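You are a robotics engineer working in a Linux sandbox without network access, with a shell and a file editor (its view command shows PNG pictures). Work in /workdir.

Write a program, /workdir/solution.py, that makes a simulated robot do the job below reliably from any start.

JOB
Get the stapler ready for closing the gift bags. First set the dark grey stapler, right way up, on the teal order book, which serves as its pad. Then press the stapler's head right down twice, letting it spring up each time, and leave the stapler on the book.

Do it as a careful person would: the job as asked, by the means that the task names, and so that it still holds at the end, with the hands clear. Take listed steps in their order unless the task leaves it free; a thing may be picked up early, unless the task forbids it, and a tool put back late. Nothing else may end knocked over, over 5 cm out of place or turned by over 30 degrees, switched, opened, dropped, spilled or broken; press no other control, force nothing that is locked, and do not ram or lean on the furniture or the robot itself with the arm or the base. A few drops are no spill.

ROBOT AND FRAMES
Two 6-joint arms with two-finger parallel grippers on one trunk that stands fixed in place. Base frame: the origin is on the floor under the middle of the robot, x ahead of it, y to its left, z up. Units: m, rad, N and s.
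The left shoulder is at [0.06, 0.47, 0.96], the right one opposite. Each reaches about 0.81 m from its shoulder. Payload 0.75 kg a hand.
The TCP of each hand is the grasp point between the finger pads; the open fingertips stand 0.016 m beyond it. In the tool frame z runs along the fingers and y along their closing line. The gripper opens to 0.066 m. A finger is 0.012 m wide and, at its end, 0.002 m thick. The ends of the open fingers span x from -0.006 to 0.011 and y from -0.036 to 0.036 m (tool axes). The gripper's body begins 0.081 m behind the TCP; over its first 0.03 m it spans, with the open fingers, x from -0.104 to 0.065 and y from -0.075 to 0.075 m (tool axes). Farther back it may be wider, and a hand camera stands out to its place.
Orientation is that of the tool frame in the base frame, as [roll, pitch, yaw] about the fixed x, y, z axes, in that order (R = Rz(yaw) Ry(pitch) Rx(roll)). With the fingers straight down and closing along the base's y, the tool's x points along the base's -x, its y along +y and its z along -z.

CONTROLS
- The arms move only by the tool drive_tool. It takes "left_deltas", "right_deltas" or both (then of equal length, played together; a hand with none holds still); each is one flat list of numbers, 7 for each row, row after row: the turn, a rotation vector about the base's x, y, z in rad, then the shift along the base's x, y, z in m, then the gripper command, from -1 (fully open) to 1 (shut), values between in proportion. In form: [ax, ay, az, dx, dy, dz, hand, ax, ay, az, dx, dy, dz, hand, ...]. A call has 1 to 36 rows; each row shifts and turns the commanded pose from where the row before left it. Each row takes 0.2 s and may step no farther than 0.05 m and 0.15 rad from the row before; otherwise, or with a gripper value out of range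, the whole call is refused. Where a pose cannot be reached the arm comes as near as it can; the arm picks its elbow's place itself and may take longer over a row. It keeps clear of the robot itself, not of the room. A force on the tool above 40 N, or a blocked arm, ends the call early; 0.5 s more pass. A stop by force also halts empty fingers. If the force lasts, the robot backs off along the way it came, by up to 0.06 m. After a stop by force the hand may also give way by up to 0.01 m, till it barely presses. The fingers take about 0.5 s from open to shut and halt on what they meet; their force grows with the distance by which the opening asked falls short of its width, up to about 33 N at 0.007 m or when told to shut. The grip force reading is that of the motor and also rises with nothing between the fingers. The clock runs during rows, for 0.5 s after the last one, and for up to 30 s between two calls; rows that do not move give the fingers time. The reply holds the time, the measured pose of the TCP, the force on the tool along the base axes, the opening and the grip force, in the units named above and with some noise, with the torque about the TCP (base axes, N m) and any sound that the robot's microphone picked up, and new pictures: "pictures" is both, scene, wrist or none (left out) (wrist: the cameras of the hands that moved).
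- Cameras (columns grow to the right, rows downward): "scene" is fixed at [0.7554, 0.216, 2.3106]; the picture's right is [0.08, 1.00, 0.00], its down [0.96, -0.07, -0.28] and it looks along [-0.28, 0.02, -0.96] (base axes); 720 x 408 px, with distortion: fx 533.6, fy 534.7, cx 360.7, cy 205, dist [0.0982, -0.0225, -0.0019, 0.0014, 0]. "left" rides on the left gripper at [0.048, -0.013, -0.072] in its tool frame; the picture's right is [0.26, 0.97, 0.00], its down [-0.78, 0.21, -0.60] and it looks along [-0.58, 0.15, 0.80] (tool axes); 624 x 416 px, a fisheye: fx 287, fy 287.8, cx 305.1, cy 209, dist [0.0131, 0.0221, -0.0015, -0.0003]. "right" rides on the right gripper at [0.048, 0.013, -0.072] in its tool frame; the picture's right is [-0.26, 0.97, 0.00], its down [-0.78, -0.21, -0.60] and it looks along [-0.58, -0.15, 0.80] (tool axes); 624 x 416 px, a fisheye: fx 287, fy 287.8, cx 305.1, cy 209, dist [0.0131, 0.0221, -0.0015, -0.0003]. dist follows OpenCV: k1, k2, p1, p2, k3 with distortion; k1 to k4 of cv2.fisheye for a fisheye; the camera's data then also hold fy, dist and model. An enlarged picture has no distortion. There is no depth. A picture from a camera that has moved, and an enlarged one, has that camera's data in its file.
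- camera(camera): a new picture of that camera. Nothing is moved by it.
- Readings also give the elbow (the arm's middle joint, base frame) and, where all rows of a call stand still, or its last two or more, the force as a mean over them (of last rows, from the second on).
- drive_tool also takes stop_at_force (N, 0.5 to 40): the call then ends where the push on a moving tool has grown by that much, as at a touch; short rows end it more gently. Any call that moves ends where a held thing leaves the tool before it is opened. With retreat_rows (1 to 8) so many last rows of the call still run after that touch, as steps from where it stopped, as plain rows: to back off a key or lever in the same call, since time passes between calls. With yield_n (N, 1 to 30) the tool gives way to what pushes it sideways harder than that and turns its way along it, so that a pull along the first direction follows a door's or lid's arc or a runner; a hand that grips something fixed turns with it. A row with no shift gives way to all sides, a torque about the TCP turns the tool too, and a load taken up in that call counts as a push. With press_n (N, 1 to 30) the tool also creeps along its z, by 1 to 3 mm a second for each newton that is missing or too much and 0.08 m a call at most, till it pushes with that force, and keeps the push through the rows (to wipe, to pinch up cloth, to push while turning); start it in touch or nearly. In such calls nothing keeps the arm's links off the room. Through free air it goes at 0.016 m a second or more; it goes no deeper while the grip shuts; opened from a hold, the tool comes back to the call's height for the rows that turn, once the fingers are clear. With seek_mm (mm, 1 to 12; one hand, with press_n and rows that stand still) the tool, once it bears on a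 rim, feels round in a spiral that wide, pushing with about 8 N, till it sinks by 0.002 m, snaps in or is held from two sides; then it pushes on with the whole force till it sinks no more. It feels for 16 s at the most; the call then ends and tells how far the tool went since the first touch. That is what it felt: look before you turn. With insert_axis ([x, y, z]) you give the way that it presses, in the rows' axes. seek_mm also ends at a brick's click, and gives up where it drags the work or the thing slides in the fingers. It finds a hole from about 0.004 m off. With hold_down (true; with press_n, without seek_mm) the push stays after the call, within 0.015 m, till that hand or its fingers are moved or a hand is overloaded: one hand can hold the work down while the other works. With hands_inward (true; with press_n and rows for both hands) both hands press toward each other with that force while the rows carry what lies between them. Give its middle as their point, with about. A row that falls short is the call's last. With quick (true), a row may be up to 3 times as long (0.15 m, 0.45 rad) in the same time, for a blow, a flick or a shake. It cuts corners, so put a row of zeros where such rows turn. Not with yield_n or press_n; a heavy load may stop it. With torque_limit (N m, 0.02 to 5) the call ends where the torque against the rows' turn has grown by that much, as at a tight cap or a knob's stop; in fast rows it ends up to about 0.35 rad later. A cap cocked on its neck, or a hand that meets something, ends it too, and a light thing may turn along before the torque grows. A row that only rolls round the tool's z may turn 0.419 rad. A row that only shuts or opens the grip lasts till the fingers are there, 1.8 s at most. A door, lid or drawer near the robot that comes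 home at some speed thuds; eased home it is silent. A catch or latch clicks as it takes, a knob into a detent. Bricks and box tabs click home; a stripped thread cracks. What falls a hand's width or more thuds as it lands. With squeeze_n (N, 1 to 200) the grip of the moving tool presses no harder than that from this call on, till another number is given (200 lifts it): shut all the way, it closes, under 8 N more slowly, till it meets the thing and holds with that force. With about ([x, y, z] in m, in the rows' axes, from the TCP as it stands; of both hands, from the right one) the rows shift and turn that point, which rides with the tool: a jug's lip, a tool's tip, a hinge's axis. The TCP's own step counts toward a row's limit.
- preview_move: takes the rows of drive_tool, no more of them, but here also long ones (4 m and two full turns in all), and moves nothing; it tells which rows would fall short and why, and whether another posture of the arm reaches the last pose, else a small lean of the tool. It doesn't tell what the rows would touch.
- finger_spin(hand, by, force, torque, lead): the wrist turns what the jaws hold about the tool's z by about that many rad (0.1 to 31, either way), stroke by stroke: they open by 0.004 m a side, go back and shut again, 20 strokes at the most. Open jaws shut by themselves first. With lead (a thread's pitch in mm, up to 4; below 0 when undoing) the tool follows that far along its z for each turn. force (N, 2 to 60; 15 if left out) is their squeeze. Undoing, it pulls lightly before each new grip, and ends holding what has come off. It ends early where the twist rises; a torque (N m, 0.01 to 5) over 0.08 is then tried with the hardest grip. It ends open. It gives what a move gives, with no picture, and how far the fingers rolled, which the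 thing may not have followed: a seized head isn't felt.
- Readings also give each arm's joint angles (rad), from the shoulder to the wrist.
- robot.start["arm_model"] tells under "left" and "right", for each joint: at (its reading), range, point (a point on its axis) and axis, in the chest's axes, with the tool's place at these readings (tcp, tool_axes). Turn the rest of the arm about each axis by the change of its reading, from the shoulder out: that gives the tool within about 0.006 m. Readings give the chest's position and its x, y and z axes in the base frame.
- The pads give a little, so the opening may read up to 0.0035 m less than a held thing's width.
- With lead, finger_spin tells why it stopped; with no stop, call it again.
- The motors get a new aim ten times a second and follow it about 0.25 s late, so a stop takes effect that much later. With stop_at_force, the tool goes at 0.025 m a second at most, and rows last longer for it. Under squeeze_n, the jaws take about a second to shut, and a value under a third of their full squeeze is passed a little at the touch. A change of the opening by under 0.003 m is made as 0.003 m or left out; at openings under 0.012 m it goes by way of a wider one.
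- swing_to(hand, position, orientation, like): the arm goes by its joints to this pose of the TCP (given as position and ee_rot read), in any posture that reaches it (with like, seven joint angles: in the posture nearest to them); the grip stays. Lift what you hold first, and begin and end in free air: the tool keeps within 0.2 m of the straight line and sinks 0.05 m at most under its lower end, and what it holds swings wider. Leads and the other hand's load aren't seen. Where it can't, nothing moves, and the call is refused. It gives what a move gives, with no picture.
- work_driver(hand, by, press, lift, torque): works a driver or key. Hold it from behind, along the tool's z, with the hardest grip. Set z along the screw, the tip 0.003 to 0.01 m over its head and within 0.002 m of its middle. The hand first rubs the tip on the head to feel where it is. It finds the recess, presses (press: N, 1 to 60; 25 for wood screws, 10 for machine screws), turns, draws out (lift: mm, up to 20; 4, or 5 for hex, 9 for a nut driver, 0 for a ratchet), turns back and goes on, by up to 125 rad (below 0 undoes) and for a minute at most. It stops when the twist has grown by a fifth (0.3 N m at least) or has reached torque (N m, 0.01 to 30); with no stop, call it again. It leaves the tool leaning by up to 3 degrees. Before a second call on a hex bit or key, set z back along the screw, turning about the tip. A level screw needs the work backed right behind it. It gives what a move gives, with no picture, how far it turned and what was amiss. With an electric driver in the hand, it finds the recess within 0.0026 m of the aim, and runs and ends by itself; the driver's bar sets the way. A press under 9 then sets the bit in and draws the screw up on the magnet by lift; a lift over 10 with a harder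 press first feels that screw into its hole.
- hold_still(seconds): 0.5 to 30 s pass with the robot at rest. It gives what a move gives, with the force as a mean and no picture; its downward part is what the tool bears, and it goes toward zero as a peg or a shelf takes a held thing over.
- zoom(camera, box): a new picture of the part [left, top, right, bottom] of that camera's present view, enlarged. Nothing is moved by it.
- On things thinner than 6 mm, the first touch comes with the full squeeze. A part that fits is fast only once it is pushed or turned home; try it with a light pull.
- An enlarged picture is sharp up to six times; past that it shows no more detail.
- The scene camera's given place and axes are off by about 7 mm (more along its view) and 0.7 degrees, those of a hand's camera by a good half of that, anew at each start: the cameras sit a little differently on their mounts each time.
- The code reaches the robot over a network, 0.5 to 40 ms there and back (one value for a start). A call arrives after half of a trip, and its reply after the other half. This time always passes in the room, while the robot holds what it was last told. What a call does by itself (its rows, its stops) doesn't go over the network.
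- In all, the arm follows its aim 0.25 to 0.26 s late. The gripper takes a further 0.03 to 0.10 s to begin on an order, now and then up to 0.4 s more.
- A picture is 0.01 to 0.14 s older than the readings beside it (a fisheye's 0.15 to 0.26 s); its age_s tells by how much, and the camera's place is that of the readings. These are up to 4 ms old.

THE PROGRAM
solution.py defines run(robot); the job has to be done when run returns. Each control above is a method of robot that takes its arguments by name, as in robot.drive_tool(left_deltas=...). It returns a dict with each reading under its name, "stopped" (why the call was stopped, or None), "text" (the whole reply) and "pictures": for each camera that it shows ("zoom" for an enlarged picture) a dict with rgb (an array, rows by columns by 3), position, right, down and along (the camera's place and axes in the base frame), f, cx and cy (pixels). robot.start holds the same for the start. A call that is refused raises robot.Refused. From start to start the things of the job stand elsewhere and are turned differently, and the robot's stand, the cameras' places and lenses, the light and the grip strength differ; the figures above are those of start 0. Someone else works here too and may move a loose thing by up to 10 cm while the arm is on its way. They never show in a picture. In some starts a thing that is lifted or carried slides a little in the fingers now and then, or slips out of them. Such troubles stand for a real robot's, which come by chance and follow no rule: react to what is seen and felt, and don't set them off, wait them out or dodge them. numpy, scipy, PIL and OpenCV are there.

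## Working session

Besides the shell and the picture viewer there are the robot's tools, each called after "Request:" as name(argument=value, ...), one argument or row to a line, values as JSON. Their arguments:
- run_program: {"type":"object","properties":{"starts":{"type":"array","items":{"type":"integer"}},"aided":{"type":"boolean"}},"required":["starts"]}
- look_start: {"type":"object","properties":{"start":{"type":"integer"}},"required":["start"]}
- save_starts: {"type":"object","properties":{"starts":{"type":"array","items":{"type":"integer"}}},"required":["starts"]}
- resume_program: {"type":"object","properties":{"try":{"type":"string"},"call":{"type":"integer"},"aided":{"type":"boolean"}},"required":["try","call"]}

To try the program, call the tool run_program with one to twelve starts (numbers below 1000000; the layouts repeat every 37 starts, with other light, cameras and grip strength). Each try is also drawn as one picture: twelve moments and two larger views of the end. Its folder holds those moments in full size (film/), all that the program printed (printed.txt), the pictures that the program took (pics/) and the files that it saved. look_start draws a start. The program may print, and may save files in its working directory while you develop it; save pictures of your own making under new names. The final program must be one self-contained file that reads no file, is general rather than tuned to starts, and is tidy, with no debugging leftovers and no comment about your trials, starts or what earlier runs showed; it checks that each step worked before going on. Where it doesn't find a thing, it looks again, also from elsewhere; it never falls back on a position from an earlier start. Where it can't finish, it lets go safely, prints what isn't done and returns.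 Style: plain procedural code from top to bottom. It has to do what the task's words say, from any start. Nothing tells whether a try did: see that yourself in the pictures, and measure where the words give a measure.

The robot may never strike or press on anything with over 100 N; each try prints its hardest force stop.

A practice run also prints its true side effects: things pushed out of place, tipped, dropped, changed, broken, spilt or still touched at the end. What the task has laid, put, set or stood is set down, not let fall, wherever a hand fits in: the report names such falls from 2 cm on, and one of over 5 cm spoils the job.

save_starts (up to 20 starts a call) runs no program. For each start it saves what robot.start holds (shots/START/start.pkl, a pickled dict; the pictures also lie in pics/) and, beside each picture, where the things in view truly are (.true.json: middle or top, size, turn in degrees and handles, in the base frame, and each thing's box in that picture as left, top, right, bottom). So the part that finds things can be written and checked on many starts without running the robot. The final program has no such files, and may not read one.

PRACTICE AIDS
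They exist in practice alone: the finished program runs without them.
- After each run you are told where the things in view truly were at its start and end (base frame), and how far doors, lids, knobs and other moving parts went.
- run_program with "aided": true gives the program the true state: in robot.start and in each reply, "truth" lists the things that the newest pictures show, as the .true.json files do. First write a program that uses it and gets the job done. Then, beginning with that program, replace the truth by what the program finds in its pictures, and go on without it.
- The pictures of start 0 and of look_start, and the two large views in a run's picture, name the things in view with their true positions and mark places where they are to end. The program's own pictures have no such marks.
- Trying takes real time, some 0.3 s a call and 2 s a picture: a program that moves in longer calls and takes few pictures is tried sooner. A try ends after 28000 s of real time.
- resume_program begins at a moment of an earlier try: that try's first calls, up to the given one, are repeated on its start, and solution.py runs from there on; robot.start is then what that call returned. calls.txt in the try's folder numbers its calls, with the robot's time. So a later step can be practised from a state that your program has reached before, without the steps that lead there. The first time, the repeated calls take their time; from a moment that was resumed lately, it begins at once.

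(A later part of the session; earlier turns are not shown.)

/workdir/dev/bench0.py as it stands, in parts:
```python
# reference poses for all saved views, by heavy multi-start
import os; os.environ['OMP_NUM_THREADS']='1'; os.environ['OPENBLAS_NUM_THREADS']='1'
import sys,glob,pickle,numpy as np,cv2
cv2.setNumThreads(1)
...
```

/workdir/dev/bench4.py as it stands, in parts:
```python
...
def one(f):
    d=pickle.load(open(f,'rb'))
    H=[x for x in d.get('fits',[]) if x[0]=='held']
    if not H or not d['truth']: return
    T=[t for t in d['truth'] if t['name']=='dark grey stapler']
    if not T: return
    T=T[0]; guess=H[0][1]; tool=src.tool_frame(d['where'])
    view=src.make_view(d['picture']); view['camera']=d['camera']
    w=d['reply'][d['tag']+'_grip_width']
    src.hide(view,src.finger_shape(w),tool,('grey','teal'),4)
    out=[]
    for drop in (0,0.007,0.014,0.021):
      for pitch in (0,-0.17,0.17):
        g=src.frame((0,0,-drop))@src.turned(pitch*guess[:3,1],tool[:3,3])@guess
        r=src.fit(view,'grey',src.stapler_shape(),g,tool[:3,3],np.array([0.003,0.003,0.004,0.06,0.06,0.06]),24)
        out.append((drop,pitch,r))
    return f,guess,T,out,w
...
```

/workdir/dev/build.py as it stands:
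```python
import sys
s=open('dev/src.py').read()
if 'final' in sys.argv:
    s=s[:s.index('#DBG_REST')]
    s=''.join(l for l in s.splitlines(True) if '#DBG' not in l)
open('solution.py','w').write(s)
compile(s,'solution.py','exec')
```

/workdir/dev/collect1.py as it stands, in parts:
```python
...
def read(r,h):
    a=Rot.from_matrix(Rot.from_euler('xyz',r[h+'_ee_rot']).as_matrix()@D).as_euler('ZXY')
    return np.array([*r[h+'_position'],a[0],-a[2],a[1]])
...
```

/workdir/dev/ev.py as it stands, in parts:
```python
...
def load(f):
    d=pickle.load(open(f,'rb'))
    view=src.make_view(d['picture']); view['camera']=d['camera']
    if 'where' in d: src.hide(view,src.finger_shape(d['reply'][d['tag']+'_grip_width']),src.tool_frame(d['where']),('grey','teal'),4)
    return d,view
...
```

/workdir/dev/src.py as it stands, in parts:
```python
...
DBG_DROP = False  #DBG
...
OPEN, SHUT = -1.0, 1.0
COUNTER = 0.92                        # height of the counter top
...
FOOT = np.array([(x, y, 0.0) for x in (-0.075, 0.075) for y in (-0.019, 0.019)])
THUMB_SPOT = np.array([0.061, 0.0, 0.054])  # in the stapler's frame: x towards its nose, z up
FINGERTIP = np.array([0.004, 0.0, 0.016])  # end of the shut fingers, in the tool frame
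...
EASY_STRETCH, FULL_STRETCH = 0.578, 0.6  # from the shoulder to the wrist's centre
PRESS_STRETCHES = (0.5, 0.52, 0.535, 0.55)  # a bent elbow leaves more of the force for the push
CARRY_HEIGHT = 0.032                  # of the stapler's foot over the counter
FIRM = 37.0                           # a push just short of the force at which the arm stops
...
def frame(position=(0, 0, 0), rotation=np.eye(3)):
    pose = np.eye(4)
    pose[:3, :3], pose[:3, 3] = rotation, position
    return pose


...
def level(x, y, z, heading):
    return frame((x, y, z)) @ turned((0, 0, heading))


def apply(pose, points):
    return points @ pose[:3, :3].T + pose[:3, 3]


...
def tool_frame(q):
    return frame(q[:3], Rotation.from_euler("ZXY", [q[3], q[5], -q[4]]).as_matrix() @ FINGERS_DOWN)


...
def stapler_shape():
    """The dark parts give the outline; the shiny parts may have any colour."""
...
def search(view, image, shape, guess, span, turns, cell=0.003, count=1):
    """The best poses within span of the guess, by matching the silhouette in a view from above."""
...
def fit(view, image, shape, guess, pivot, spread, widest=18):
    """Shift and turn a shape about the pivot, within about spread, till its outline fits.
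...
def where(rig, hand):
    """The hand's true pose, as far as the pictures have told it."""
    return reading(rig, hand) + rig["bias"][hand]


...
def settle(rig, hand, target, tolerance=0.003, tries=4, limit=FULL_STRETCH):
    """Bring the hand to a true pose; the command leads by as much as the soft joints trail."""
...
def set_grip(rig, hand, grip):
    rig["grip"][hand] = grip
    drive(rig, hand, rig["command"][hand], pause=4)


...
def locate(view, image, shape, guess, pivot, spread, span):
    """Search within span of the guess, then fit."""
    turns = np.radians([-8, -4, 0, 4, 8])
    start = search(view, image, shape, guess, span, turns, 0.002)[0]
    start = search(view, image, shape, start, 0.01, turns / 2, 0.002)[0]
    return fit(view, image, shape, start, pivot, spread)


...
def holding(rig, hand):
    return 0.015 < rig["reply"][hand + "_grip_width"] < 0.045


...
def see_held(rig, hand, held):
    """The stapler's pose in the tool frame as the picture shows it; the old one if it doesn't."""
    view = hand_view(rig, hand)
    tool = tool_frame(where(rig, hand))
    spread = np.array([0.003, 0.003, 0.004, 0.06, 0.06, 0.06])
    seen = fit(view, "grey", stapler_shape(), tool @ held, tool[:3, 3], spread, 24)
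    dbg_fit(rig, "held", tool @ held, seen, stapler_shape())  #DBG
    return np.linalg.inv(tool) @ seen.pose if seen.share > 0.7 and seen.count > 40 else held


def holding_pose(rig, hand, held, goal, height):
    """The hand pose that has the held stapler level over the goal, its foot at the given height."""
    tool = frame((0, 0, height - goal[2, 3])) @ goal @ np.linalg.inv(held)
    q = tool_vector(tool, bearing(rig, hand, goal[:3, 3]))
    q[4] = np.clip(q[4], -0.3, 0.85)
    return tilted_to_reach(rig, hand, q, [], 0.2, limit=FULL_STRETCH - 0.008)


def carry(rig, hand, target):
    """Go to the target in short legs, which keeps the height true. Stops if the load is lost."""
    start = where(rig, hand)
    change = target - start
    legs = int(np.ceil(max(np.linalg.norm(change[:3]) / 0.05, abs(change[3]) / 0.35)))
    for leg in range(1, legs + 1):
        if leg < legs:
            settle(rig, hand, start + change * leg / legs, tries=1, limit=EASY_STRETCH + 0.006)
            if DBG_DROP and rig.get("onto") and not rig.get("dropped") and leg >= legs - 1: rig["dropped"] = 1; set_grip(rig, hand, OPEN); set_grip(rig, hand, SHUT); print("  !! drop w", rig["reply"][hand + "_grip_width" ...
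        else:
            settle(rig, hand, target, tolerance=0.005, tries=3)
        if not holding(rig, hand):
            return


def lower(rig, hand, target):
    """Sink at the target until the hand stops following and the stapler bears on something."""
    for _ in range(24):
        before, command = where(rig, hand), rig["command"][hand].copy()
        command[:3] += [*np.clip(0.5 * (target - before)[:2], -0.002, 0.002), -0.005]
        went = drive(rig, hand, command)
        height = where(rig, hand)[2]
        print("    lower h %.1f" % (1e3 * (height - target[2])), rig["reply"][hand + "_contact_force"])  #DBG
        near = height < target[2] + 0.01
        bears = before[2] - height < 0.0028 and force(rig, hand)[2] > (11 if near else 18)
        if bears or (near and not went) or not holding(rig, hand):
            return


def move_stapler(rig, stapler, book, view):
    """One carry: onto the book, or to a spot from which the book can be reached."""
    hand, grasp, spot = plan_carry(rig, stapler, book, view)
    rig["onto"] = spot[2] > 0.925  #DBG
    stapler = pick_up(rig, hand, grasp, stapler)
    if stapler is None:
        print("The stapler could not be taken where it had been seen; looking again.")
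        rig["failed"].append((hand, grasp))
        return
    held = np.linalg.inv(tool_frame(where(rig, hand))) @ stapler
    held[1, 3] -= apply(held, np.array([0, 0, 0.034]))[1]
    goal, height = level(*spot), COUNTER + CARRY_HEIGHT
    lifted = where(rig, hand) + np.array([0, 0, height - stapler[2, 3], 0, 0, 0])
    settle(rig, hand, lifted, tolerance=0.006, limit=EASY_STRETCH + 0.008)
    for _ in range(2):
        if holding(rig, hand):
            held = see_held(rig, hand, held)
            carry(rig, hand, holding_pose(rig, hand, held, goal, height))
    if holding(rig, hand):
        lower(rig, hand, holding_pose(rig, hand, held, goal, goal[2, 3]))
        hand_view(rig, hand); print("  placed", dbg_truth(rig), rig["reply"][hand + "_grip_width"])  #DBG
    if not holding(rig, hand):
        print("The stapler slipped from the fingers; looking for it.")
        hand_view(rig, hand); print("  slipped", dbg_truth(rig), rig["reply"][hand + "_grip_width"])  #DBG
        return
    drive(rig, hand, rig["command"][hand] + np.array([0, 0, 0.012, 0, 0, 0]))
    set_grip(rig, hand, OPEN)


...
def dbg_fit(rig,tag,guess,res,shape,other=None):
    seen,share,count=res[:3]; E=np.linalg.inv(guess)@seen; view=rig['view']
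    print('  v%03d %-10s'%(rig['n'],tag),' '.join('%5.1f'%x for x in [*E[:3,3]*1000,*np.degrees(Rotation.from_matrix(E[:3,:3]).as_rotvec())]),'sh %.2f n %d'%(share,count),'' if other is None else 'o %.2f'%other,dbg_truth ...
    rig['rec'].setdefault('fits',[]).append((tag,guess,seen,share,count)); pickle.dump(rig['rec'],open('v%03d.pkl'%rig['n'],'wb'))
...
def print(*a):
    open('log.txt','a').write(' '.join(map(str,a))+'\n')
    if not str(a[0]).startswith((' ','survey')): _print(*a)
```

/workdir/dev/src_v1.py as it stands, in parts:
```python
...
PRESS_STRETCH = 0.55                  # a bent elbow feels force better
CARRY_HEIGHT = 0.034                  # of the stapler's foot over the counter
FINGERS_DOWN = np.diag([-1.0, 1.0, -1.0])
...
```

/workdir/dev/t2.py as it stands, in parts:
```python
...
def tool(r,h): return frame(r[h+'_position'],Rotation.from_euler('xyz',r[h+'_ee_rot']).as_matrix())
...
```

View /workdir/dev/v.png

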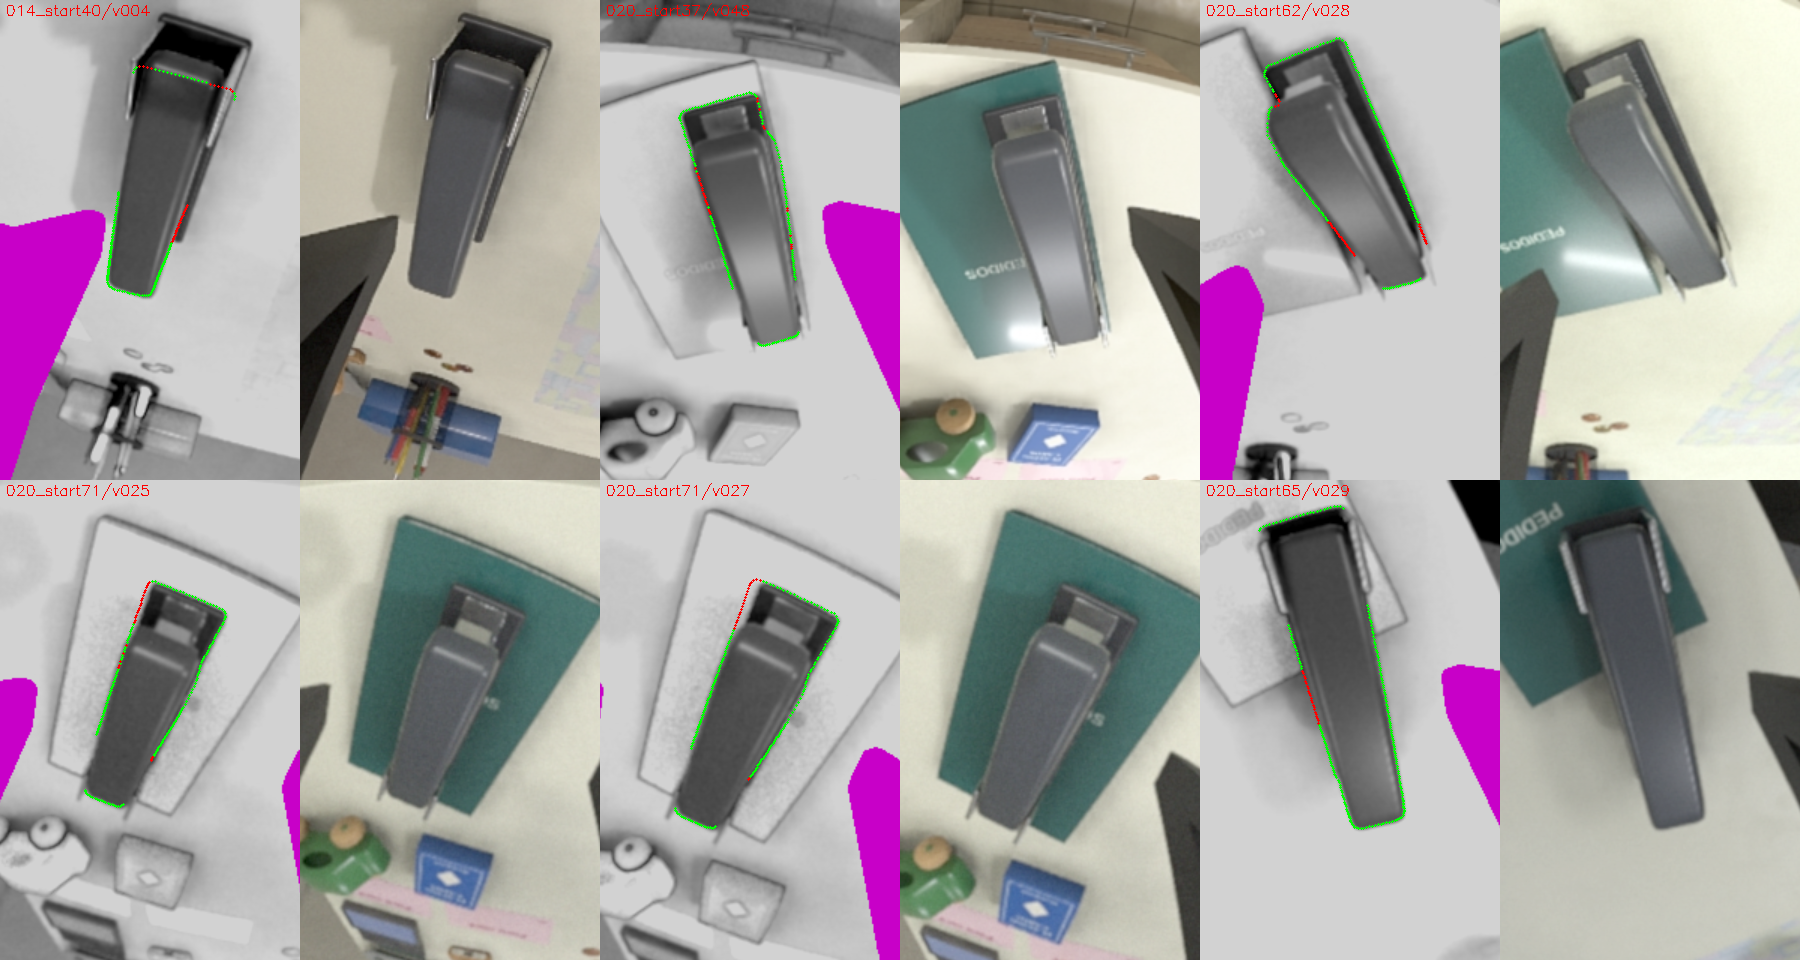

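```bash
cd /workdir && python3 - <<'E'
s=open('dev/src.py').read()
def rep(old,new):
    global s
    assert s.count(old)==1,old
    s=s.replace(old,new)
rep('THUMB_SPOT = np.array([0.061,','THUMB_SPOT = np.array([0.055,')
rep('CARRY_HEIGHT = 0.032 ','CARRY_HEIGHT = 0.034 ')
rep('''    """Search within span of the guess, then fit."""
    turns = np.radians([-8, -4, 0, 4, 8])
    start = search(view, image, shape, guess, span, turns, 0.002)[0]
    start = search(view, image, shape, start, 0.01, turns / 2, 0.002)[0]
    return fit(view, image, shape, start, pivot, spread)
''','''    """Search within span of the guess, also a little higher and lower, and take the best fit."""
    turns = np.radians([-8, -4, 0, 4, 8])
    rough = search(view, image, shape, guess, span, turns, 0.002)[0]
    starts = [search(view, image, shape, frame((0, 0, rise * spread[2])) @ rough, 0.03, turns / 2, 0.002)[0]
              for rise in (0, -1.2, 1.2)]
    return min((fit(view, image, shape, start, pivot, spread) for start in starts), key=lambda seen: seen.misfit)
''')
rep('''    seen = fit(view, "grey", stapler_shape(), tool @ held, tool[:3, 3], spread, 24)
    dbg_fit(rig, "held", tool @ held, seen, stapler_shape())  #DBG
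''','''    slides = np.array([0, 0.008, 0.016, 0.024])
    fits = [fit(view, "grey", stapler_shape(), frame((0, 0, -slide)) @ tool @ held, tool[:3, 3], spread, 24)
            for slide in slides]
    seen = fits[np.argmin([result.misfit for result in fits] + 8 * slides)]
    dbg_fit(rig, "held", tool @ held, seen, stapler_shape())  #DBG
''')
a=s.index('def carry('); b=s.index('def lower(')
s=s[:a]+'''def carry(rig, hand, held, goal):
    """Lift the stapler and take it over the goal in short legs, watching how it sits in the fingers.

    Returns its last pose in the tool frame. Stops early if the stapler is lost.
    """
    arrivals = 0
    for _ in range(18):
        start, target = where(rig, hand), holding_pose(rig, hand, held, goal, COUNTER + CARRY_HEIGHT)
        legs = np.ceil(max(np.linalg.norm((target - start)[:2]) / 0.05, abs(target[3] - start[3]) / 0.35))
        low = COUNTER + CARRY_HEIGHT - (tool_frame(start) @ held)[2, 3]
        if low > 0.012:
            settle(rig, hand, start + np.array([0, 0, low, 0, 0, 0]), tolerance=0.006, limit=EASY_STRETCH + 0.008)
        elif legs > 1:
            leg = start + (target - start) / legs
            leg[2] = start[2] + low
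            settle(rig, hand, leg, tries=1, limit=EASY_STRETCH + 0.006)
            if DBG_DROP and rig.get("onto") and not rig.get("dropped") and legs <= 2: rig["dropped"] = 1; set_grip(rig, hand, OPEN); set_grip(rig, hand, SHUT); print("  !! drop w", rig["reply"][hand + "_grip_width"])  #DBG
        else:
            settle(rig, hand, target, tolerance=0.005, tries=3)
            arrivals += 1
        if arrivals == 2 or not holding(rig, hand):
            break
        held = see_held(rig, hand, held)
    return held


'''+s[b:]
rep('''    goal, height = level(*spot), COUNTER + CARRY_HEIGHT
    lifted = where(rig, hand) + np.array([0, 0, height - stapler[2, 3], 0, 0, 0])
    settle(rig, hand, lifted, tolerance=0.006, limit=EASY_STRETCH + 0.008)
    for _ in range(2):
        if holding(rig, hand):
            held = see_held(rig, hand, held)
            carry(rig, hand, holding_pose(rig, hand, held, goal, height))
''','''    goal = level(*spot)
    held = carry(rig, hand, held, goal)
''')
open('dev/src.py','w').write(s)
s=open('dev/bench4.py').read()
s=s.replace('(0,0.007,0.014,0.021)','(0,0.008,0.016,0.024)').replace('(0,-0.17,0.17)','(0,)').replace('Pool(4)','Pool(2)')
s="import os; os.environ['OMP_NUM_THREADS']='1'\n"+s
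open('dev/bench4.py','w').write(s)
E
cat > dev/b4r.py <<'E'
import sys,pickle,numpy as np
sys.path.insert(0,'/workdir/dev')
import src
R=pickle.load(open('/workdir/dev/bench4.pkl','rb'))
print(len(R))
for f,g,T,o,w in R:
    c=lambda p:src.apply(p,np.array([0,0,0.0175]))
    tilt=lambda p:np.degrees(np.arccos(p[2,2]))
    b=min(o,key=lambda x:x[2][3]+8*x[0]); ok=b[2][1]>0.7 and b[2][2]>40
    dz=1e3*(c(g)[2]-T['centre'][2]); e1=1e3*(c(b[2][0])[2]-T['centre'][2]) if ok else dz
    if abs(dz)>10 or abs(e1)>9 or (ok and abs(tilt(b[2][0])-T['tilt'])>6):
        print(f[5:-4],'guess err %.0f | best(%d) err %.0f sh %.2f n %d m %.2f tilt %.0f/%d'%(dz,1e3*b[0],e1,b[2][1],b[2][2],b[2][3],tilt(b[2][0]),T['tilt']))
E
python3 dev/bench4.py; python3 dev/b4r.py
```

```text
178
015_start41/v009 guess err 24 | best(24) err -2 sh 0.99 n 113 m 0.31 tilt 2/0
015_start45/v017 guess err 25 | best(24) err -0 sh 0.95 n 125 m 0.40 tilt 3/1
015_start47/v020 guess err 29 | best(24) err 2 sh 0.97 n 121 m 0.50 tilt 1/0
015_start60/v009 guess err 28 | best(0) err 28 sh 0.49 n 50 m 1.92 tilt 4/0
015_start64/v009 guess err 25 | best(16) err 7 sh 0.90 n 125 m 0.60 tilt 5/1
015_start72/v014 guess err 24 | best(16) err 4 sh 0.99 n 104 m 0.24 tilt 1/0
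017_start72/v009 guess err 14 | best(8) err 2 sh 0.99 n 106 m 0.25 tilt 2/2
018_start37/v030 guess err -8 | best(0) err -8 sh 0.96 n 77 m 0.36 tilt 1/7
018_start46/v020 guess err -0 | best(24) err -24 sh 0.99 n 120 m 0.40 tilt 10/1
018_start46/v021 guess err -10 | best(0) err -9 sh 0.89 n 101 m 0.56 tilt 2/7
018_start51/v014 guess err 29 | best(24) err 3 sh 0.98 n 57 m 0.17 tilt 2/0
020_start62/v032 guess err 22 | best(24) err 0 sh 0.94 n 101 m 0.43 tilt 2/1
020_start63/v010 guess err 4 | best(0) err 1 sh 0.96 n 71 m 0.32 tilt 2/9
020_start67/v010 guess err 11 | best(8) err 7 sh 0.97 n 90 m 0.49 tilt 5/12
020_start67/v020 guess err 28 | best(16) err 1 sh 0.99 n 148 m 0.36 tilt 2/0
```

```bash
cd /workdir && python3 dev/build.py && python3 -c "import solution"
```

```text
(no output)
```

Request:
run_program(
  starts=[53,70,67,63,72,46,61,37,62,71,65,60],
  aided=true,
)

```text
start 53: the program ran to its end; ended at 172 s after 173 calls; force stops 0; side effects: none; picture: runs/021_start53/film.png
truly, at the start (base frame, m): dark grey stapler middle [0.481, 0.113, 0.937], turned -74.0 degrees; teal order book middle [0.413, -0.13, 0.924], turned 180.0 degrees; stapler head middle [0.477, 0.112, 0.952], turned to -0.0 degrees (shut 0.0, open 8.0); wrapping paper sheet middle [0.606, 0.663, 0.92], its own corners [[0.404, 0.949, 0.92], [0.333, 0.444, 0.923], [0.808, 0.377, 0.92], [0.879, 0.882, 0.92]], 100% lying open; folded wrapping sheet middle [0.623, 0.71, 0.923], its own corners [[0.382, 0.738, 0.922], [0.38, 0.793, 0.921], [0.86, 0.807, 0.922], [0.862, 0.751, 0.922]], 47% lying open; wrapping paper sheet middle [0.635, 0.594, 0.921], its own corners [[0.383, 0.895, 0.92], [0.407, 0.276, 0.925], [0.886, 0.294, 0.92], [0.863, 0.913, 0.921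]], 100% lying open; wrapping paper sheet middle [0.659, 0.658, 0.92], its own corners [[0.472, 0.996, 0.923], [0.372, 0.399, 0.92], [0.846, 0.32, 0.92], [0.945, 0.917, 0.92]], 100% lying open; wrapping paper sheet middle [0.625, 0.562, 0.921], its own corners [[0.375, 0.864, 0.92], [0.396, 0.244, 0.92], [0.875, 0.26, 0.92], [0.855, 0.88, 0.921]], 100% lying open; toy car middle [0.63, -0.17, 0.951], turned -70.0 degrees; pack of cards middle [0.64, -0.05, 0.929], turned -98.0 degrees
truly, at the end (base frame, m): dark grey stapler middle [0.421, -0.124, 0.946], turned -4.0 degrees; teal order book middle [0.413, -0.13, 0.924], turned 180.0 degrees; stapler head middle [0.42, -0.128, 0.961], turned to -0.0 degrees (shut 0.0, open 8.0); wrapping paper sheet middle [0.625, 0.562, 0.921], its own corners [[0.375, 0.864, 0.92], [0.396, 0.244, 0.92], [0.875, 0.26, 0.92], [0.855, 0.88, 0.921]], 100% lying open; wrapping paper sheet middle [0.635, 0.594, 0.921], its own corners [[0.383, 0.895, 0.92], [0.407, 0.276, 0.925], [0.886, 0.294, 0.92], [0.863, 0.913, 0.921]], 100% lying open
truly, parts that move: stapler head turns from 0 (shut) to 8 (open) degrees: -0 at the start, -0 to 8 on the way, -0 at the end; top counter unit drawer slides from 0 (shut) to 455 (open) mm: 0 at the start, 0 to 0 on the way, 0 at the end
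The stapler could not be taken where it had been seen; looking again.
Done: the stapler stands on the book and its head was pressed twice.

start 70: the program ran to its end; ended at 125 s after 117 calls; force stops 1, the hardest at 40 N; side effects: none; picture: runs/021_start70/film.png
truly, at the start (base frame, m): dark grey stapler middle [0.386, 0.16, 0.937], turned 55.0 degrees; teal order book middle [0.402, -0.009, 0.924], turned -95.0 degrees; stapler head middle [0.389, 0.158, 0.952], turned to -0.0 degrees (shut 0.0, open 8.0); toy car middle [0.63, -0.17, 0.951], turned -70.0 degrees; pack of cards middle [0.64, -0.05, 0.929], turned -98.0 degrees
truly, at the end (base frame, m): dark grey stapler middle [0.396, -0.001, 0.946], turned 83.0 degrees; teal order book middle [0.402, -0.009, 0.924], turned -95.0 degrees; stapler head middle [0.4, -0.002, 0.961], turned to -0.0 degrees (shut 0.0, open 8.0); wrapping paper sheet middle [0.625, 0.562, 0.921], its own corners [[0.375, 0.864, 0.92], [0.396, 0.244, 0.92], [0.875, 0.26, 0.92], [0.855, 0.88, 0.921]], 100% lying open
truly, parts that move: stapler head turns from 0 (shut) to 8 (open) degrees: -0 at the start, -0 to 8 on the way, -0 at the end; top counter unit drawer slides from 0 (shut) to 455 (open) mm: 0 at the start, 0 to 0 on the way, 0 at the end
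Done: the stapler stands on the book and its head was pressed twice.

start 67: the program ran to its end; ended at 136 s after 131 calls; force stops 0; side effects: none; picture: runs/021_start67/film.png
truly, at the start (base frame, m): dark grey stapler middle [0.508, 0.075, 0.937], turned -97.0 degrees; teal order book middle [0.424, -0.164, 0.924], turned 135.0 degrees; stapler head middle [0.504, 0.075, 0.952], turned to -0.0 degrees (shut 0.0, open 8.0); pack of cards middle [0.64, -0.15, 0.929], turned -98.0 degrees; toy car middle [0.63, -0.27, 0.951], turned -70.0 degrees
truly, at the end (base frame, m): dark grey stapler middle [0.423, -0.158, 0.946], turned -37.0 degrees; teal order book middle [0.424, -0.164, 0.924], turned 135.0 degrees; stapler head middle [0.421, -0.161, 0.961], turned to -0.0 degrees (shut 0.0, open 8.0); wrapping paper sheet middle [0.606, 0.563, 0.92], its own corners [[0.404, 0.849, 0.92], [0.333, 0.344, 0.923], [0.808, 0.277, 0.92], [0.879, 0.782, 0.92]], 100% lying open; wrapping paper sheet middle [0.625, 0.462, 0.921], its own corners [[0.375, 0.764, 0.92], [0.396, 0.144, 0.92], [0.875, 0.16, 0.92], [0.855, 0.78, 0.921]], 100% lying open; folded wrapping sheet middle [0.623, 0.61, 0.923], its own corners [[0.382, 0.638, 0.922], [0.38, 0.693, 0.921], [0.86, 0.707, 0.922], [0.862, 0.651, 0.922]], 47% lying open; wrapping paper sheet middle [0.635, 0.494, 0.921], its own corners [[0.383, 0.795, 0.92], [0.407, 0.176, 0.925], [0.886, 0.194, 0.92], [0.863, 0.813, 0.921]], 100% lying open; wrapping paper sheet middle [0.659, 0.558, 0.92], its own corners [[0.472, 0.896, 0.923], [0.372, 0.299, 0.92], [0.846, 0.22, 0.92], [0.946, 0.817, 0.92]], 100% lying open
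truly, parts that move: stapler head turns from 0 (shut) to 8 (open) degrees: -0 at the start, -0 to 8 on the way, -0 at the end; top counter unit drawer slides from 0 (shut) to 455 (open) mm: 0 at the start, 0 to 0 on the way, 0 at the end
The stapler could not be taken where it had been seen; looking again.
Done: the stapler stands on the book and its head was pressed twice.

start 63: the program ran to its end; ended at 207 s after 204 calls; force stops 0; side effects: none; picture: runs/021_start63/film.png
truly, at the start (base frame, m): dark grey stapler middle [0.426, 0.141, 0.937], turned -143.0 degrees; teal order book middle [0.501, -0.061, 0.924], turned -35.0 degrees; stapler head middle [0.424, 0.144, 0.952], turned to -0.0 degrees (shut 0.0, open 8.0); toy car middle [0.68, -0.12, 0.951], turned -70.0 degrees
truly, at the end (base frame, m): dark grey stapler middle [0.499, -0.063, 0.946], turned 145.0 degrees; teal order book middle [0.501, -0.061, 0.924], turned -35.0 degrees; stapler head middle [0.501, -0.059, 0.961], turned to -0.0 degrees (shut 0.0, open 8.0)
truly, parts that move: stapler head turns from 0 (shut) to 8 (open) degrees: -0 at the start, -0 to 8 on the way, -0 at the end; top counter unit drawer slides from 0 (shut) to 455 (open) mm: 0 at the start, 0 to 0 on the way, 0 at the end
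The stapler could not be taken where it had been seen; looking again.
Done: the stapler stands on the book and its head was pressed twice.

start 72: the program ran to its end; ended at 148 s after 142 calls; force stops 1, the hardest at 46 N; side effects: none; picture: runs/021_start72/film.png
truly, at the start (base frame, m): dark grey stapler middle [0.343, 0.141, 0.937], turned 19.0 degrees; teal order book middle [0.415, -0.082, 0.924], turned 21.0 degrees; stapler head middle [0.344, 0.137, 0.952], turned to -0.0 degrees (shut 0.0, open 8.0); toy car middle [0.58, -0.12, 0.951], turned -70.0 degrees; pack of cards middle [0.59, 0.0, 0.929], turned -98.0 degrees
truly, at the end (base frame, m): dark grey stapler middle [0.412, -0.082, 0.946], turned 18.0 degrees; teal order book middle [0.415, -0.082, 0.924], turned 21.0 degrees; stapler head middle [0.413, -0.086, 0.961], turned to -0.0 degrees (shut 0.0, open 8.0); wrapping paper sheet middle [0.575, 0.612, 0.921], its own corners [[0.325, 0.914, 0.92], [0.346, 0.294, 0.92], [0.825, 0.31, 0.92], [0.805, 0.93, 0.921]], 100% lying open; wrapping paper sheet middle [0.585, 0.644, 0.921], its own corners [[0.333, 0.945, 0.92], [0.357, 0.326, 0.925], [0.836, 0.344, 0.92], [0.813, 0.963, 0.921]], 100% lying open; wrapping paper sheet middle [0.556, 0.713, 0.92], its own corners [[0.354, 0.999, 0.92], [0.283, 0.494, 0.923], [0.758, 0.427, 0.92], [0.829, 0.932, 0.92]], 100% lying open; wrapping paper sheet middle [0.609, 0.708, 0.92], its own corners [[0.422, 1.046, 0.923], [0.322, 0.449, 0.92], [0.796, 0.37, 0.92], [0.895, 0.967, 0.92]], 100% lying open
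truly, parts that move: stapler head turns from 0 (shut) to 8 (open) degrees: -0 at the start, -0 to 8 on the way, -0 at the end
The stapler could not be taken where it had been seen; looking again.
Done: the stapler stands on the book and its head was pressed twice.

start 46: the program ran to its end; ended at 184 s after 191 calls; force stops 2, the hardest at 43 N; side effects: none; picture: runs/021_start46/film.png
truly, at the start (base frame, m): dark grey stapler middle [0.483, 0.162, 0.937], turned 61.0 degrees; teal order book middle [0.513, -0.061, 0.924], turned -80.0 degrees; stapler head middle [0.486, 0.16, 0.952], turned to -0.0 degrees (shut 0.0, open 8.0); toy car middle [0.68, -0.17, 0.951], turned -70.0 degrees; pack of cards middle [0.69, -0.05, 0.929], turned -98.0 degrees
truly, at the end (base frame, m): dark grey stapler middle [0.519, -0.054, 0.946], turned -81.0 degrees; teal order book middle [0.513, -0.061, 0.924], turned -80.0 degrees; stapler head middle [0.515, -0.054, 0.961], turned to -0.0 degrees (shut 0.0, open 8.0)
truly, parts that move: stapler head turns from 0 (shut) to 8 (open) degrees: -0 at the start, -0 to 8 on the way, -0 at the end; top counter unit drawer slides from 0 (shut) to 455 (open) mm: 0 at the start, 0 to 0 on the way, 0 at the end
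Done: the stapler stands on the book and its head was pressed twice.

start 61: the program ran to its end; ended at 176 s after 184 calls; force stops 0; side effects: none; picture: runs/021_start61/film.png
truly, at the start (base frame, m): dark grey stapler middle [0.485, 0.106, 0.937], turned 95.0 degrees; teal order book middle [0.447, -0.046, 0.924], turned 141.0 degrees; stapler head middle [0.489, 0.106, 0.952], turned to -0.0 degrees (shut 0.0, open 8.0); folded wrapping sheet middle [0.623, 0.61, 0.923], its own corners [[0.382, 0.638, 0.922], [0.38, 0.693, 0.921], [0.86, 0.707, 0.922], [0.862, 0.651, 0.922]], 47% lying open; wrapping paper sheet middle [0.606, 0.563, 0.92], its own corners [[0.404, 0.849, 0.92], [0.333, 0.344, 0.923], [0.808, 0.277, 0.92], [0.879, 0.782, 0.92]], 100% lying open; pack of cards middle [0.64, -0.15, 0.929], turned -98.0 degrees; toy car middle [0.63, -0.27, 0.951], turned -70.0 degrees; wrapping paper sheet middle [0.659, 0.558, 0.92], its own corners [[0.472, 0.896, 0.923], [0.372, 0.299, 0.92], [0.846, 0.22, 0.92], [0.945, 0.817, 0.92]], 100% lying open
truly, at the end (base frame, m): dark grey stapler middle [0.455, -0.037, 0.946], turned -39.0 degrees; teal order book middle [0.447, -0.046, 0.924], turned 141.0 degrees; stapler head middle [0.453, -0.04, 0.961], turned to -0.0 degrees (shut 0.0, open 8.0); wrapping paper sheet middle [0.606, 0.563, 0.92], its own corners [[0.404, 0.849, 0.92], [0.333, 0.344, 0.923], [0.808, 0.277, 0.92], [0.879, 0.782, 0.92]], 100% lying open; wrapping paper sheet middle [0.625, 0.462, 0.921], its own corners [[0.375, 0.764, 0.92], [0.396, 0.144, 0.92], [0.875, 0.16, 0.92], [0.855, 0.78, 0.921]], 100% lying open; wrapping paper sheet middle [0.635, 0.494, 0.921], its own corners [[0.383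, 0.795, 0.92], [0.407, 0.176, 0.925], [0.886, 0.194, 0.92], [0.863, 0.813, 0.921]], 100% lying open; folded wrapping sheet middle [0.623, 0.61, 0.923], its own corners [[0.382, 0.638, 0.922], [0.38, 0.693, 0.921], [0.86, 0.707, 0.922], [0.862, 0.651, 0.922]], 47% lying open; wrapping paper sheet middle [0.659, 0.558, 0.92], its own corners [[0.472, 0.896, 0.923], [0.372, 0.299, 0.92], [0.846, 0.22, 0.92], [0.945, 0.817, 0.92]], 100% lying open
truly, parts that move: stapler head turns from 0 (shut) to 8 (open) degrees: -0 at the start, -0 to 8 on the way, -0 at the end; top counter unit drawer slides from 0 (shut) to 455 (open) mm: 0 at the start, 0 to 0 on the way, 0 at the end
Done: the stapler stands on the book and its head was pressed twice.

start 37: the program ran to its end; ended at 165 s after 172 calls; force stops 0; side effects: none; picture: runs/021_start37/film.png
truly, at the start (base frame, m): dark grey stapler middle [0.5, 0.118, 0.937], turned -32.0 degrees; teal order book middle [0.414, -0.122, 0.924], turned -67.0 degrees; stapler head middle [0.498, 0.115, 0.952], turned to -0.0 degrees (shut 0.0, open 8.0); toy car middle [0.63, -0.17, 0.951], turned -70.0 degrees; pack of cards middle [0.64, -0.05, 0.929], turned -98.0 degrees
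truly, at the end (base frame, m): dark grey stapler middle [0.414, -0.122, 0.946], turned -65.0 degrees; teal order book middle [0.414, -0.122, 0.924], turned -67.0 degrees; stapler head middle [0.411, -0.124, 0.961], turned to -0.0 degrees (shut 0.0, open 8.0); wrapping paper sheet middle [0.625, 0.562, 0.921], its own corners [[0.375, 0.864, 0.92], [0.396, 0.244, 0.92], [0.875, 0.26, 0.92], [0.855, 0.88, 0.921]], 100% lying open
truly, parts that move: stapler head turns from 0 (shut) to 8 (open) degrees: -0 at the start, -0 to 8 on the way, -0 at the end; top counter unit drawer slides from 0 (shut) to 455 (open) mm: 0 at the start, 0 to 0 on the way, 0 at the end
Done: the stapler stands on the book and its head was pressed twice.

start 62: the program ran to its end; ended at 160 s after 164 calls; force stops 1, the hardest at 40 N; side effects: none; picture: runs/021_start62/film.png
truly, at the start (base frame, m): dark grey stapler middle [0.454, 0.102, 0.937], turned -77.0 degrees; teal order book middle [0.458, -0.066, 0.924], turned -57.0 degrees; stapler head middle [0.45, 0.101, 0.952], turned to -0.0 degrees (shut 0.0, open 8.0); pack of cards middle [0.64, -0.15, 0.929], turned -98.0 degrees; toy car middle [0.63, -0.27, 0.951], turned -70.0 degrees
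truly, at the end (base frame, m): dark grey stapler middle [0.462, -0.059, 0.946], turned -57.0 degrees; teal order book middle [0.458, -0.066, 0.924], turned -57.0 degrees; stapler head middle [0.458, -0.061, 0.961], turned to -0.0 degrees (shut 0.0, open 8.0); wrapping paper sheet middle [0.625, 0.462, 0.921], its own corners [[0.375, 0.764, 0.92], [0.396, 0.144, 0.92], [0.875, 0.16, 0.92], [0.855, 0.78, 0.921]], 100% lying open; folded wrapping sheet middle [0.623, 0.61, 0.923], its own corners [[0.382, 0.638, 0.922], [0.38, 0.693, 0.921], [0.86, 0.707, 0.922], [0.862, 0.651, 0.922]], 47% lying open; wrapping paper sheet middle [0.635, 0.494, 0.921], its own corners [[0.383, 0.795, 0.92], [0.407, 0.176, 0.925], [0.886, 0.194, 0.92], [0.863, 0.813, 0.921]], 100% lying open
truly, parts that move: stapler head turns from 0 (shut) to 8 (open) degrees: -0 at the start, -0 to 8 on the way, -0 at the end; top counter unit drawer slides from 0 (shut) to 455 (open) mm: 0 at the start, 0 to 0 on the way, 0 at the end
Done: the stapler stands on the book and its head was pressed twice.

start 71: the program ran to its end; ended at 213 s after 154 calls; force stops 0; side effects: none; picture: runs/021_start71/film.png
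truly, at the start (base frame, m): dark grey stapler middle [0.352, 0.162, 0.937], turned -59.0 degrees; teal order book middle [0.384, 0.004, 0.924], turned 70.0 degrees; stapler head middle [0.349, 0.16, 0.952], turned to -0.0 degrees (shut 0.0, open 8.0); toy car middle [0.58, -0.12, 0.951], turned -70.0 degrees; pack of cards middle [0.59, 0.0, 0.929], turned -98.0 degrees
truly, at the end (base frame, m): dark grey stapler middle [0.386, 0.002, 0.946], turned -110.0 degrees; teal order book middle [0.384, 0.004, 0.924], turned 70.0 degrees; stapler head middle [0.382, 0.003, 0.961], turned to -0.0 degrees (shut 0.0, open 8.0); wrapping paper sheet middle [0.575, 0.612, 0.921], its own corners [[0.325, 0.914, 0.92], [0.346, 0.294, 0.92], [0.825, 0.31, 0.92], [0.805, 0.93, 0.921]], 100% lying open; wrapping paper sheet middle [0.585, 0.644, 0.921], its own corners [[0.333, 0.945, 0.92], [0.357, 0.326, 0.925], [0.836, 0.344, 0.92], [0.813, 0.963, 0.921]], 100% lying open; wrapping paper sheet middle [0.556, 0.713, 0.92], its own corners [[0.354, 0.999, 0.92], [0.283, 0.494, 0.923], [0.758, 0.427, 0.92], [0.829, 0.932, 0.92]], 100% lying open; folded wrapping sheet middle [0.573, 0.76, 0.923], its own corners [[0.332, 0.788, 0.922], [0.33, 0.843, 0.921], [0.81, 0.857, 0.922], [0.812, 0.801, 0.922]], 47% lying open
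truly, parts that move: stapler head turns from 0 (shut) to 8 (open) degrees: -0 at the start, -0 to 8 on the way, -0 at the end
The hand camera does not confirm where the head is; looking again.
The hand camera does not confirm where the head is; looking again.
Done: the stapler stands on the book and its head was pressed twice.

start 65: the program ran to its end; ended at 167 s after 170 calls; force stops 0; side effects: none; picture: runs/021_start65/film.png
truly, at the start (base frame, m): dark grey stapler middle [0.52, 0.093, 0.937], turned -142.0 degrees; teal order book middle [0.355, -0.184, 0.924], turned -5.0 degrees; stapler head middle [0.518, 0.096, 0.952], turned to -0.0 degrees (shut 0.0, open 8.0); folded wrapping sheet middle [0.573, 0.66, 0.923], its own corners [[0.332, 0.688, 0.922], [0.33, 0.743, 0.921], [0.81, 0.757, 0.922], [0.812, 0.701, 0.922]], 47% lying open; wrapping paper sheet middle [0.556, 0.613, 0.92], its own corners [[0.354, 0.899, 0.92], [0.283, 0.394, 0.923], [0.758, 0.327, 0.92], [0.829, 0.832, 0.92]], 100% lying open; wrapping paper sheet middle [0.609, 0.608, 0.92], its own corners [[0.422, 0.946, 0.923], [0.322, 0.349, 0.92], [0.796, 0.27, 0.92], [0.895, 0.867, 0.92]], 100% lying open; wrapping paper sheet middle [0.585, 0.544, 0.921], its own corners [[0.333, 0.845, 0.92], [0.357, 0.226, 0.925], [0.836, 0.244, 0.92], [0.813, 0.863, 0.921]], 100% lying open; pack of cards middle [0.59, -0.1, 0.929], turned -98.0 degrees; toy car middle [0.58, -0.22, 0.951], turned -70.0 degrees; wrapping paper sheet middle [0.575, 0.512, 0.921], its own corners [[0.325, 0.814, 0.92], [0.346, 0.194, 0.92], [0.825, 0.21, 0.92], [0.805, 0.83, 0.921]], 100% lying open
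truly, at the end (base frame, m): dark grey stapler middle [0.353, -0.177, 0.946], turned 175.0 degrees; teal order book middle [0.355, -0.184, 0.924], turned -5.0 degrees; stapler head middle [0.353, -0.173, 0.961], turned to -0.0 degrees (shut 0.0, open 8.0); wrapping paper sheet middle [0.575, 0.512, 0.921], its own corners [[0.325, 0.814, 0.92], [0.346, 0.194, 0.92], [0.825, 0.21, 0.92], [0.805, 0.83, 0.921]], 100% lying open; wrapping paper sheet middle [0.585, 0.544, 0.921], its own corners [[0.333, 0.845, 0.92], [0.357, 0.226, 0.925], [0.836, 0.244, 0.92], [0.813, 0.863, 0.921]], 100% lying open
truly, parts that move: stapler head turns from 0 (shut) to 8 (open) degrees: -0 at the start, -0 to 8 on the way, -0 at the end
Done: the stapler stands on the book and its head was pressed twice.

start 60: the program ran to its end; ended at 123 s after 118 calls; force stops 0; side effects: none; picture: runs/021_start60/film.png
truly, at the start (base frame, m): dark grey stapler middle [0.449, -0.008, 0.937], turned 85.0 degrees; teal order book middle [0.352, -0.133, 0.924], turned -67.0 degrees; stapler head middle [0.453, -0.008, 0.952], turned to -0.0 degrees (shut 0.0, open 8.0); toy car middle [0.58, -0.17, 0.951], turned -70.0 degrees; pack of cards middle [0.59, -0.05, 0.929], turned -98.0 degrees
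truly, at the end (base frame, m): dark grey stapler middle [0.353, -0.13, 0.946], turned 110.0 degrees; teal order book middle [0.352, -0.133, 0.924], turned -67.0 degrees; stapler head middle [0.356, -0.129, 0.961], turned to -0.0 degrees (shut 0.0, open 8.0); wrapping paper sheet middle [0.575, 0.562, 0.921], its own corners [[0.325, 0.864, 0.92], [0.346, 0.244, 0.92], [0.825, 0.26, 0.92], [0.805, 0.88, 0.921]], 100% lying open; wrapping paper sheet middle [0.556, 0.663, 0.92], its own corners [[0.354, 0.949, 0.92], [0.283, 0.444, 0.923], [0.758, 0.377, 0.92], [0.83, 0.882, 0.92]], 100% lying open; wrapping paper sheet middle [0.585, 0.594, 0.921], its own corners [[0.333, 0.895, 0.92], [0.357, 0.276, 0.925], [0.837, 0.294, 0.92], [0.813, 0.913, 0.921]], 100% lying open; folded wrapping sheet middle [0.573, 0.71, 0.923], its own corners [[0.332, 0.738, 0.922], [0.33, 0.793, 0.921], [0.81, 0.807, 0.922], [0.812, 0.751, 0.922]], 47% lying open; wrapping paper sheet middle [0.609, 0.658, 0.92], its own corners [[0.422, 0.996, 0.923], [0.322, 0.399, 0.92], [0.796, 0.32, 0.92], [0.896, 0.917, 0.92]], 100% lying open
truly, parts that move: stapler head turns from 0 (shut) to 8 (open) degrees: -0 at the start, -0 to 8 on the way, -0 at the end
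Done: the stapler stands on the book and its head was pressed twice.
```

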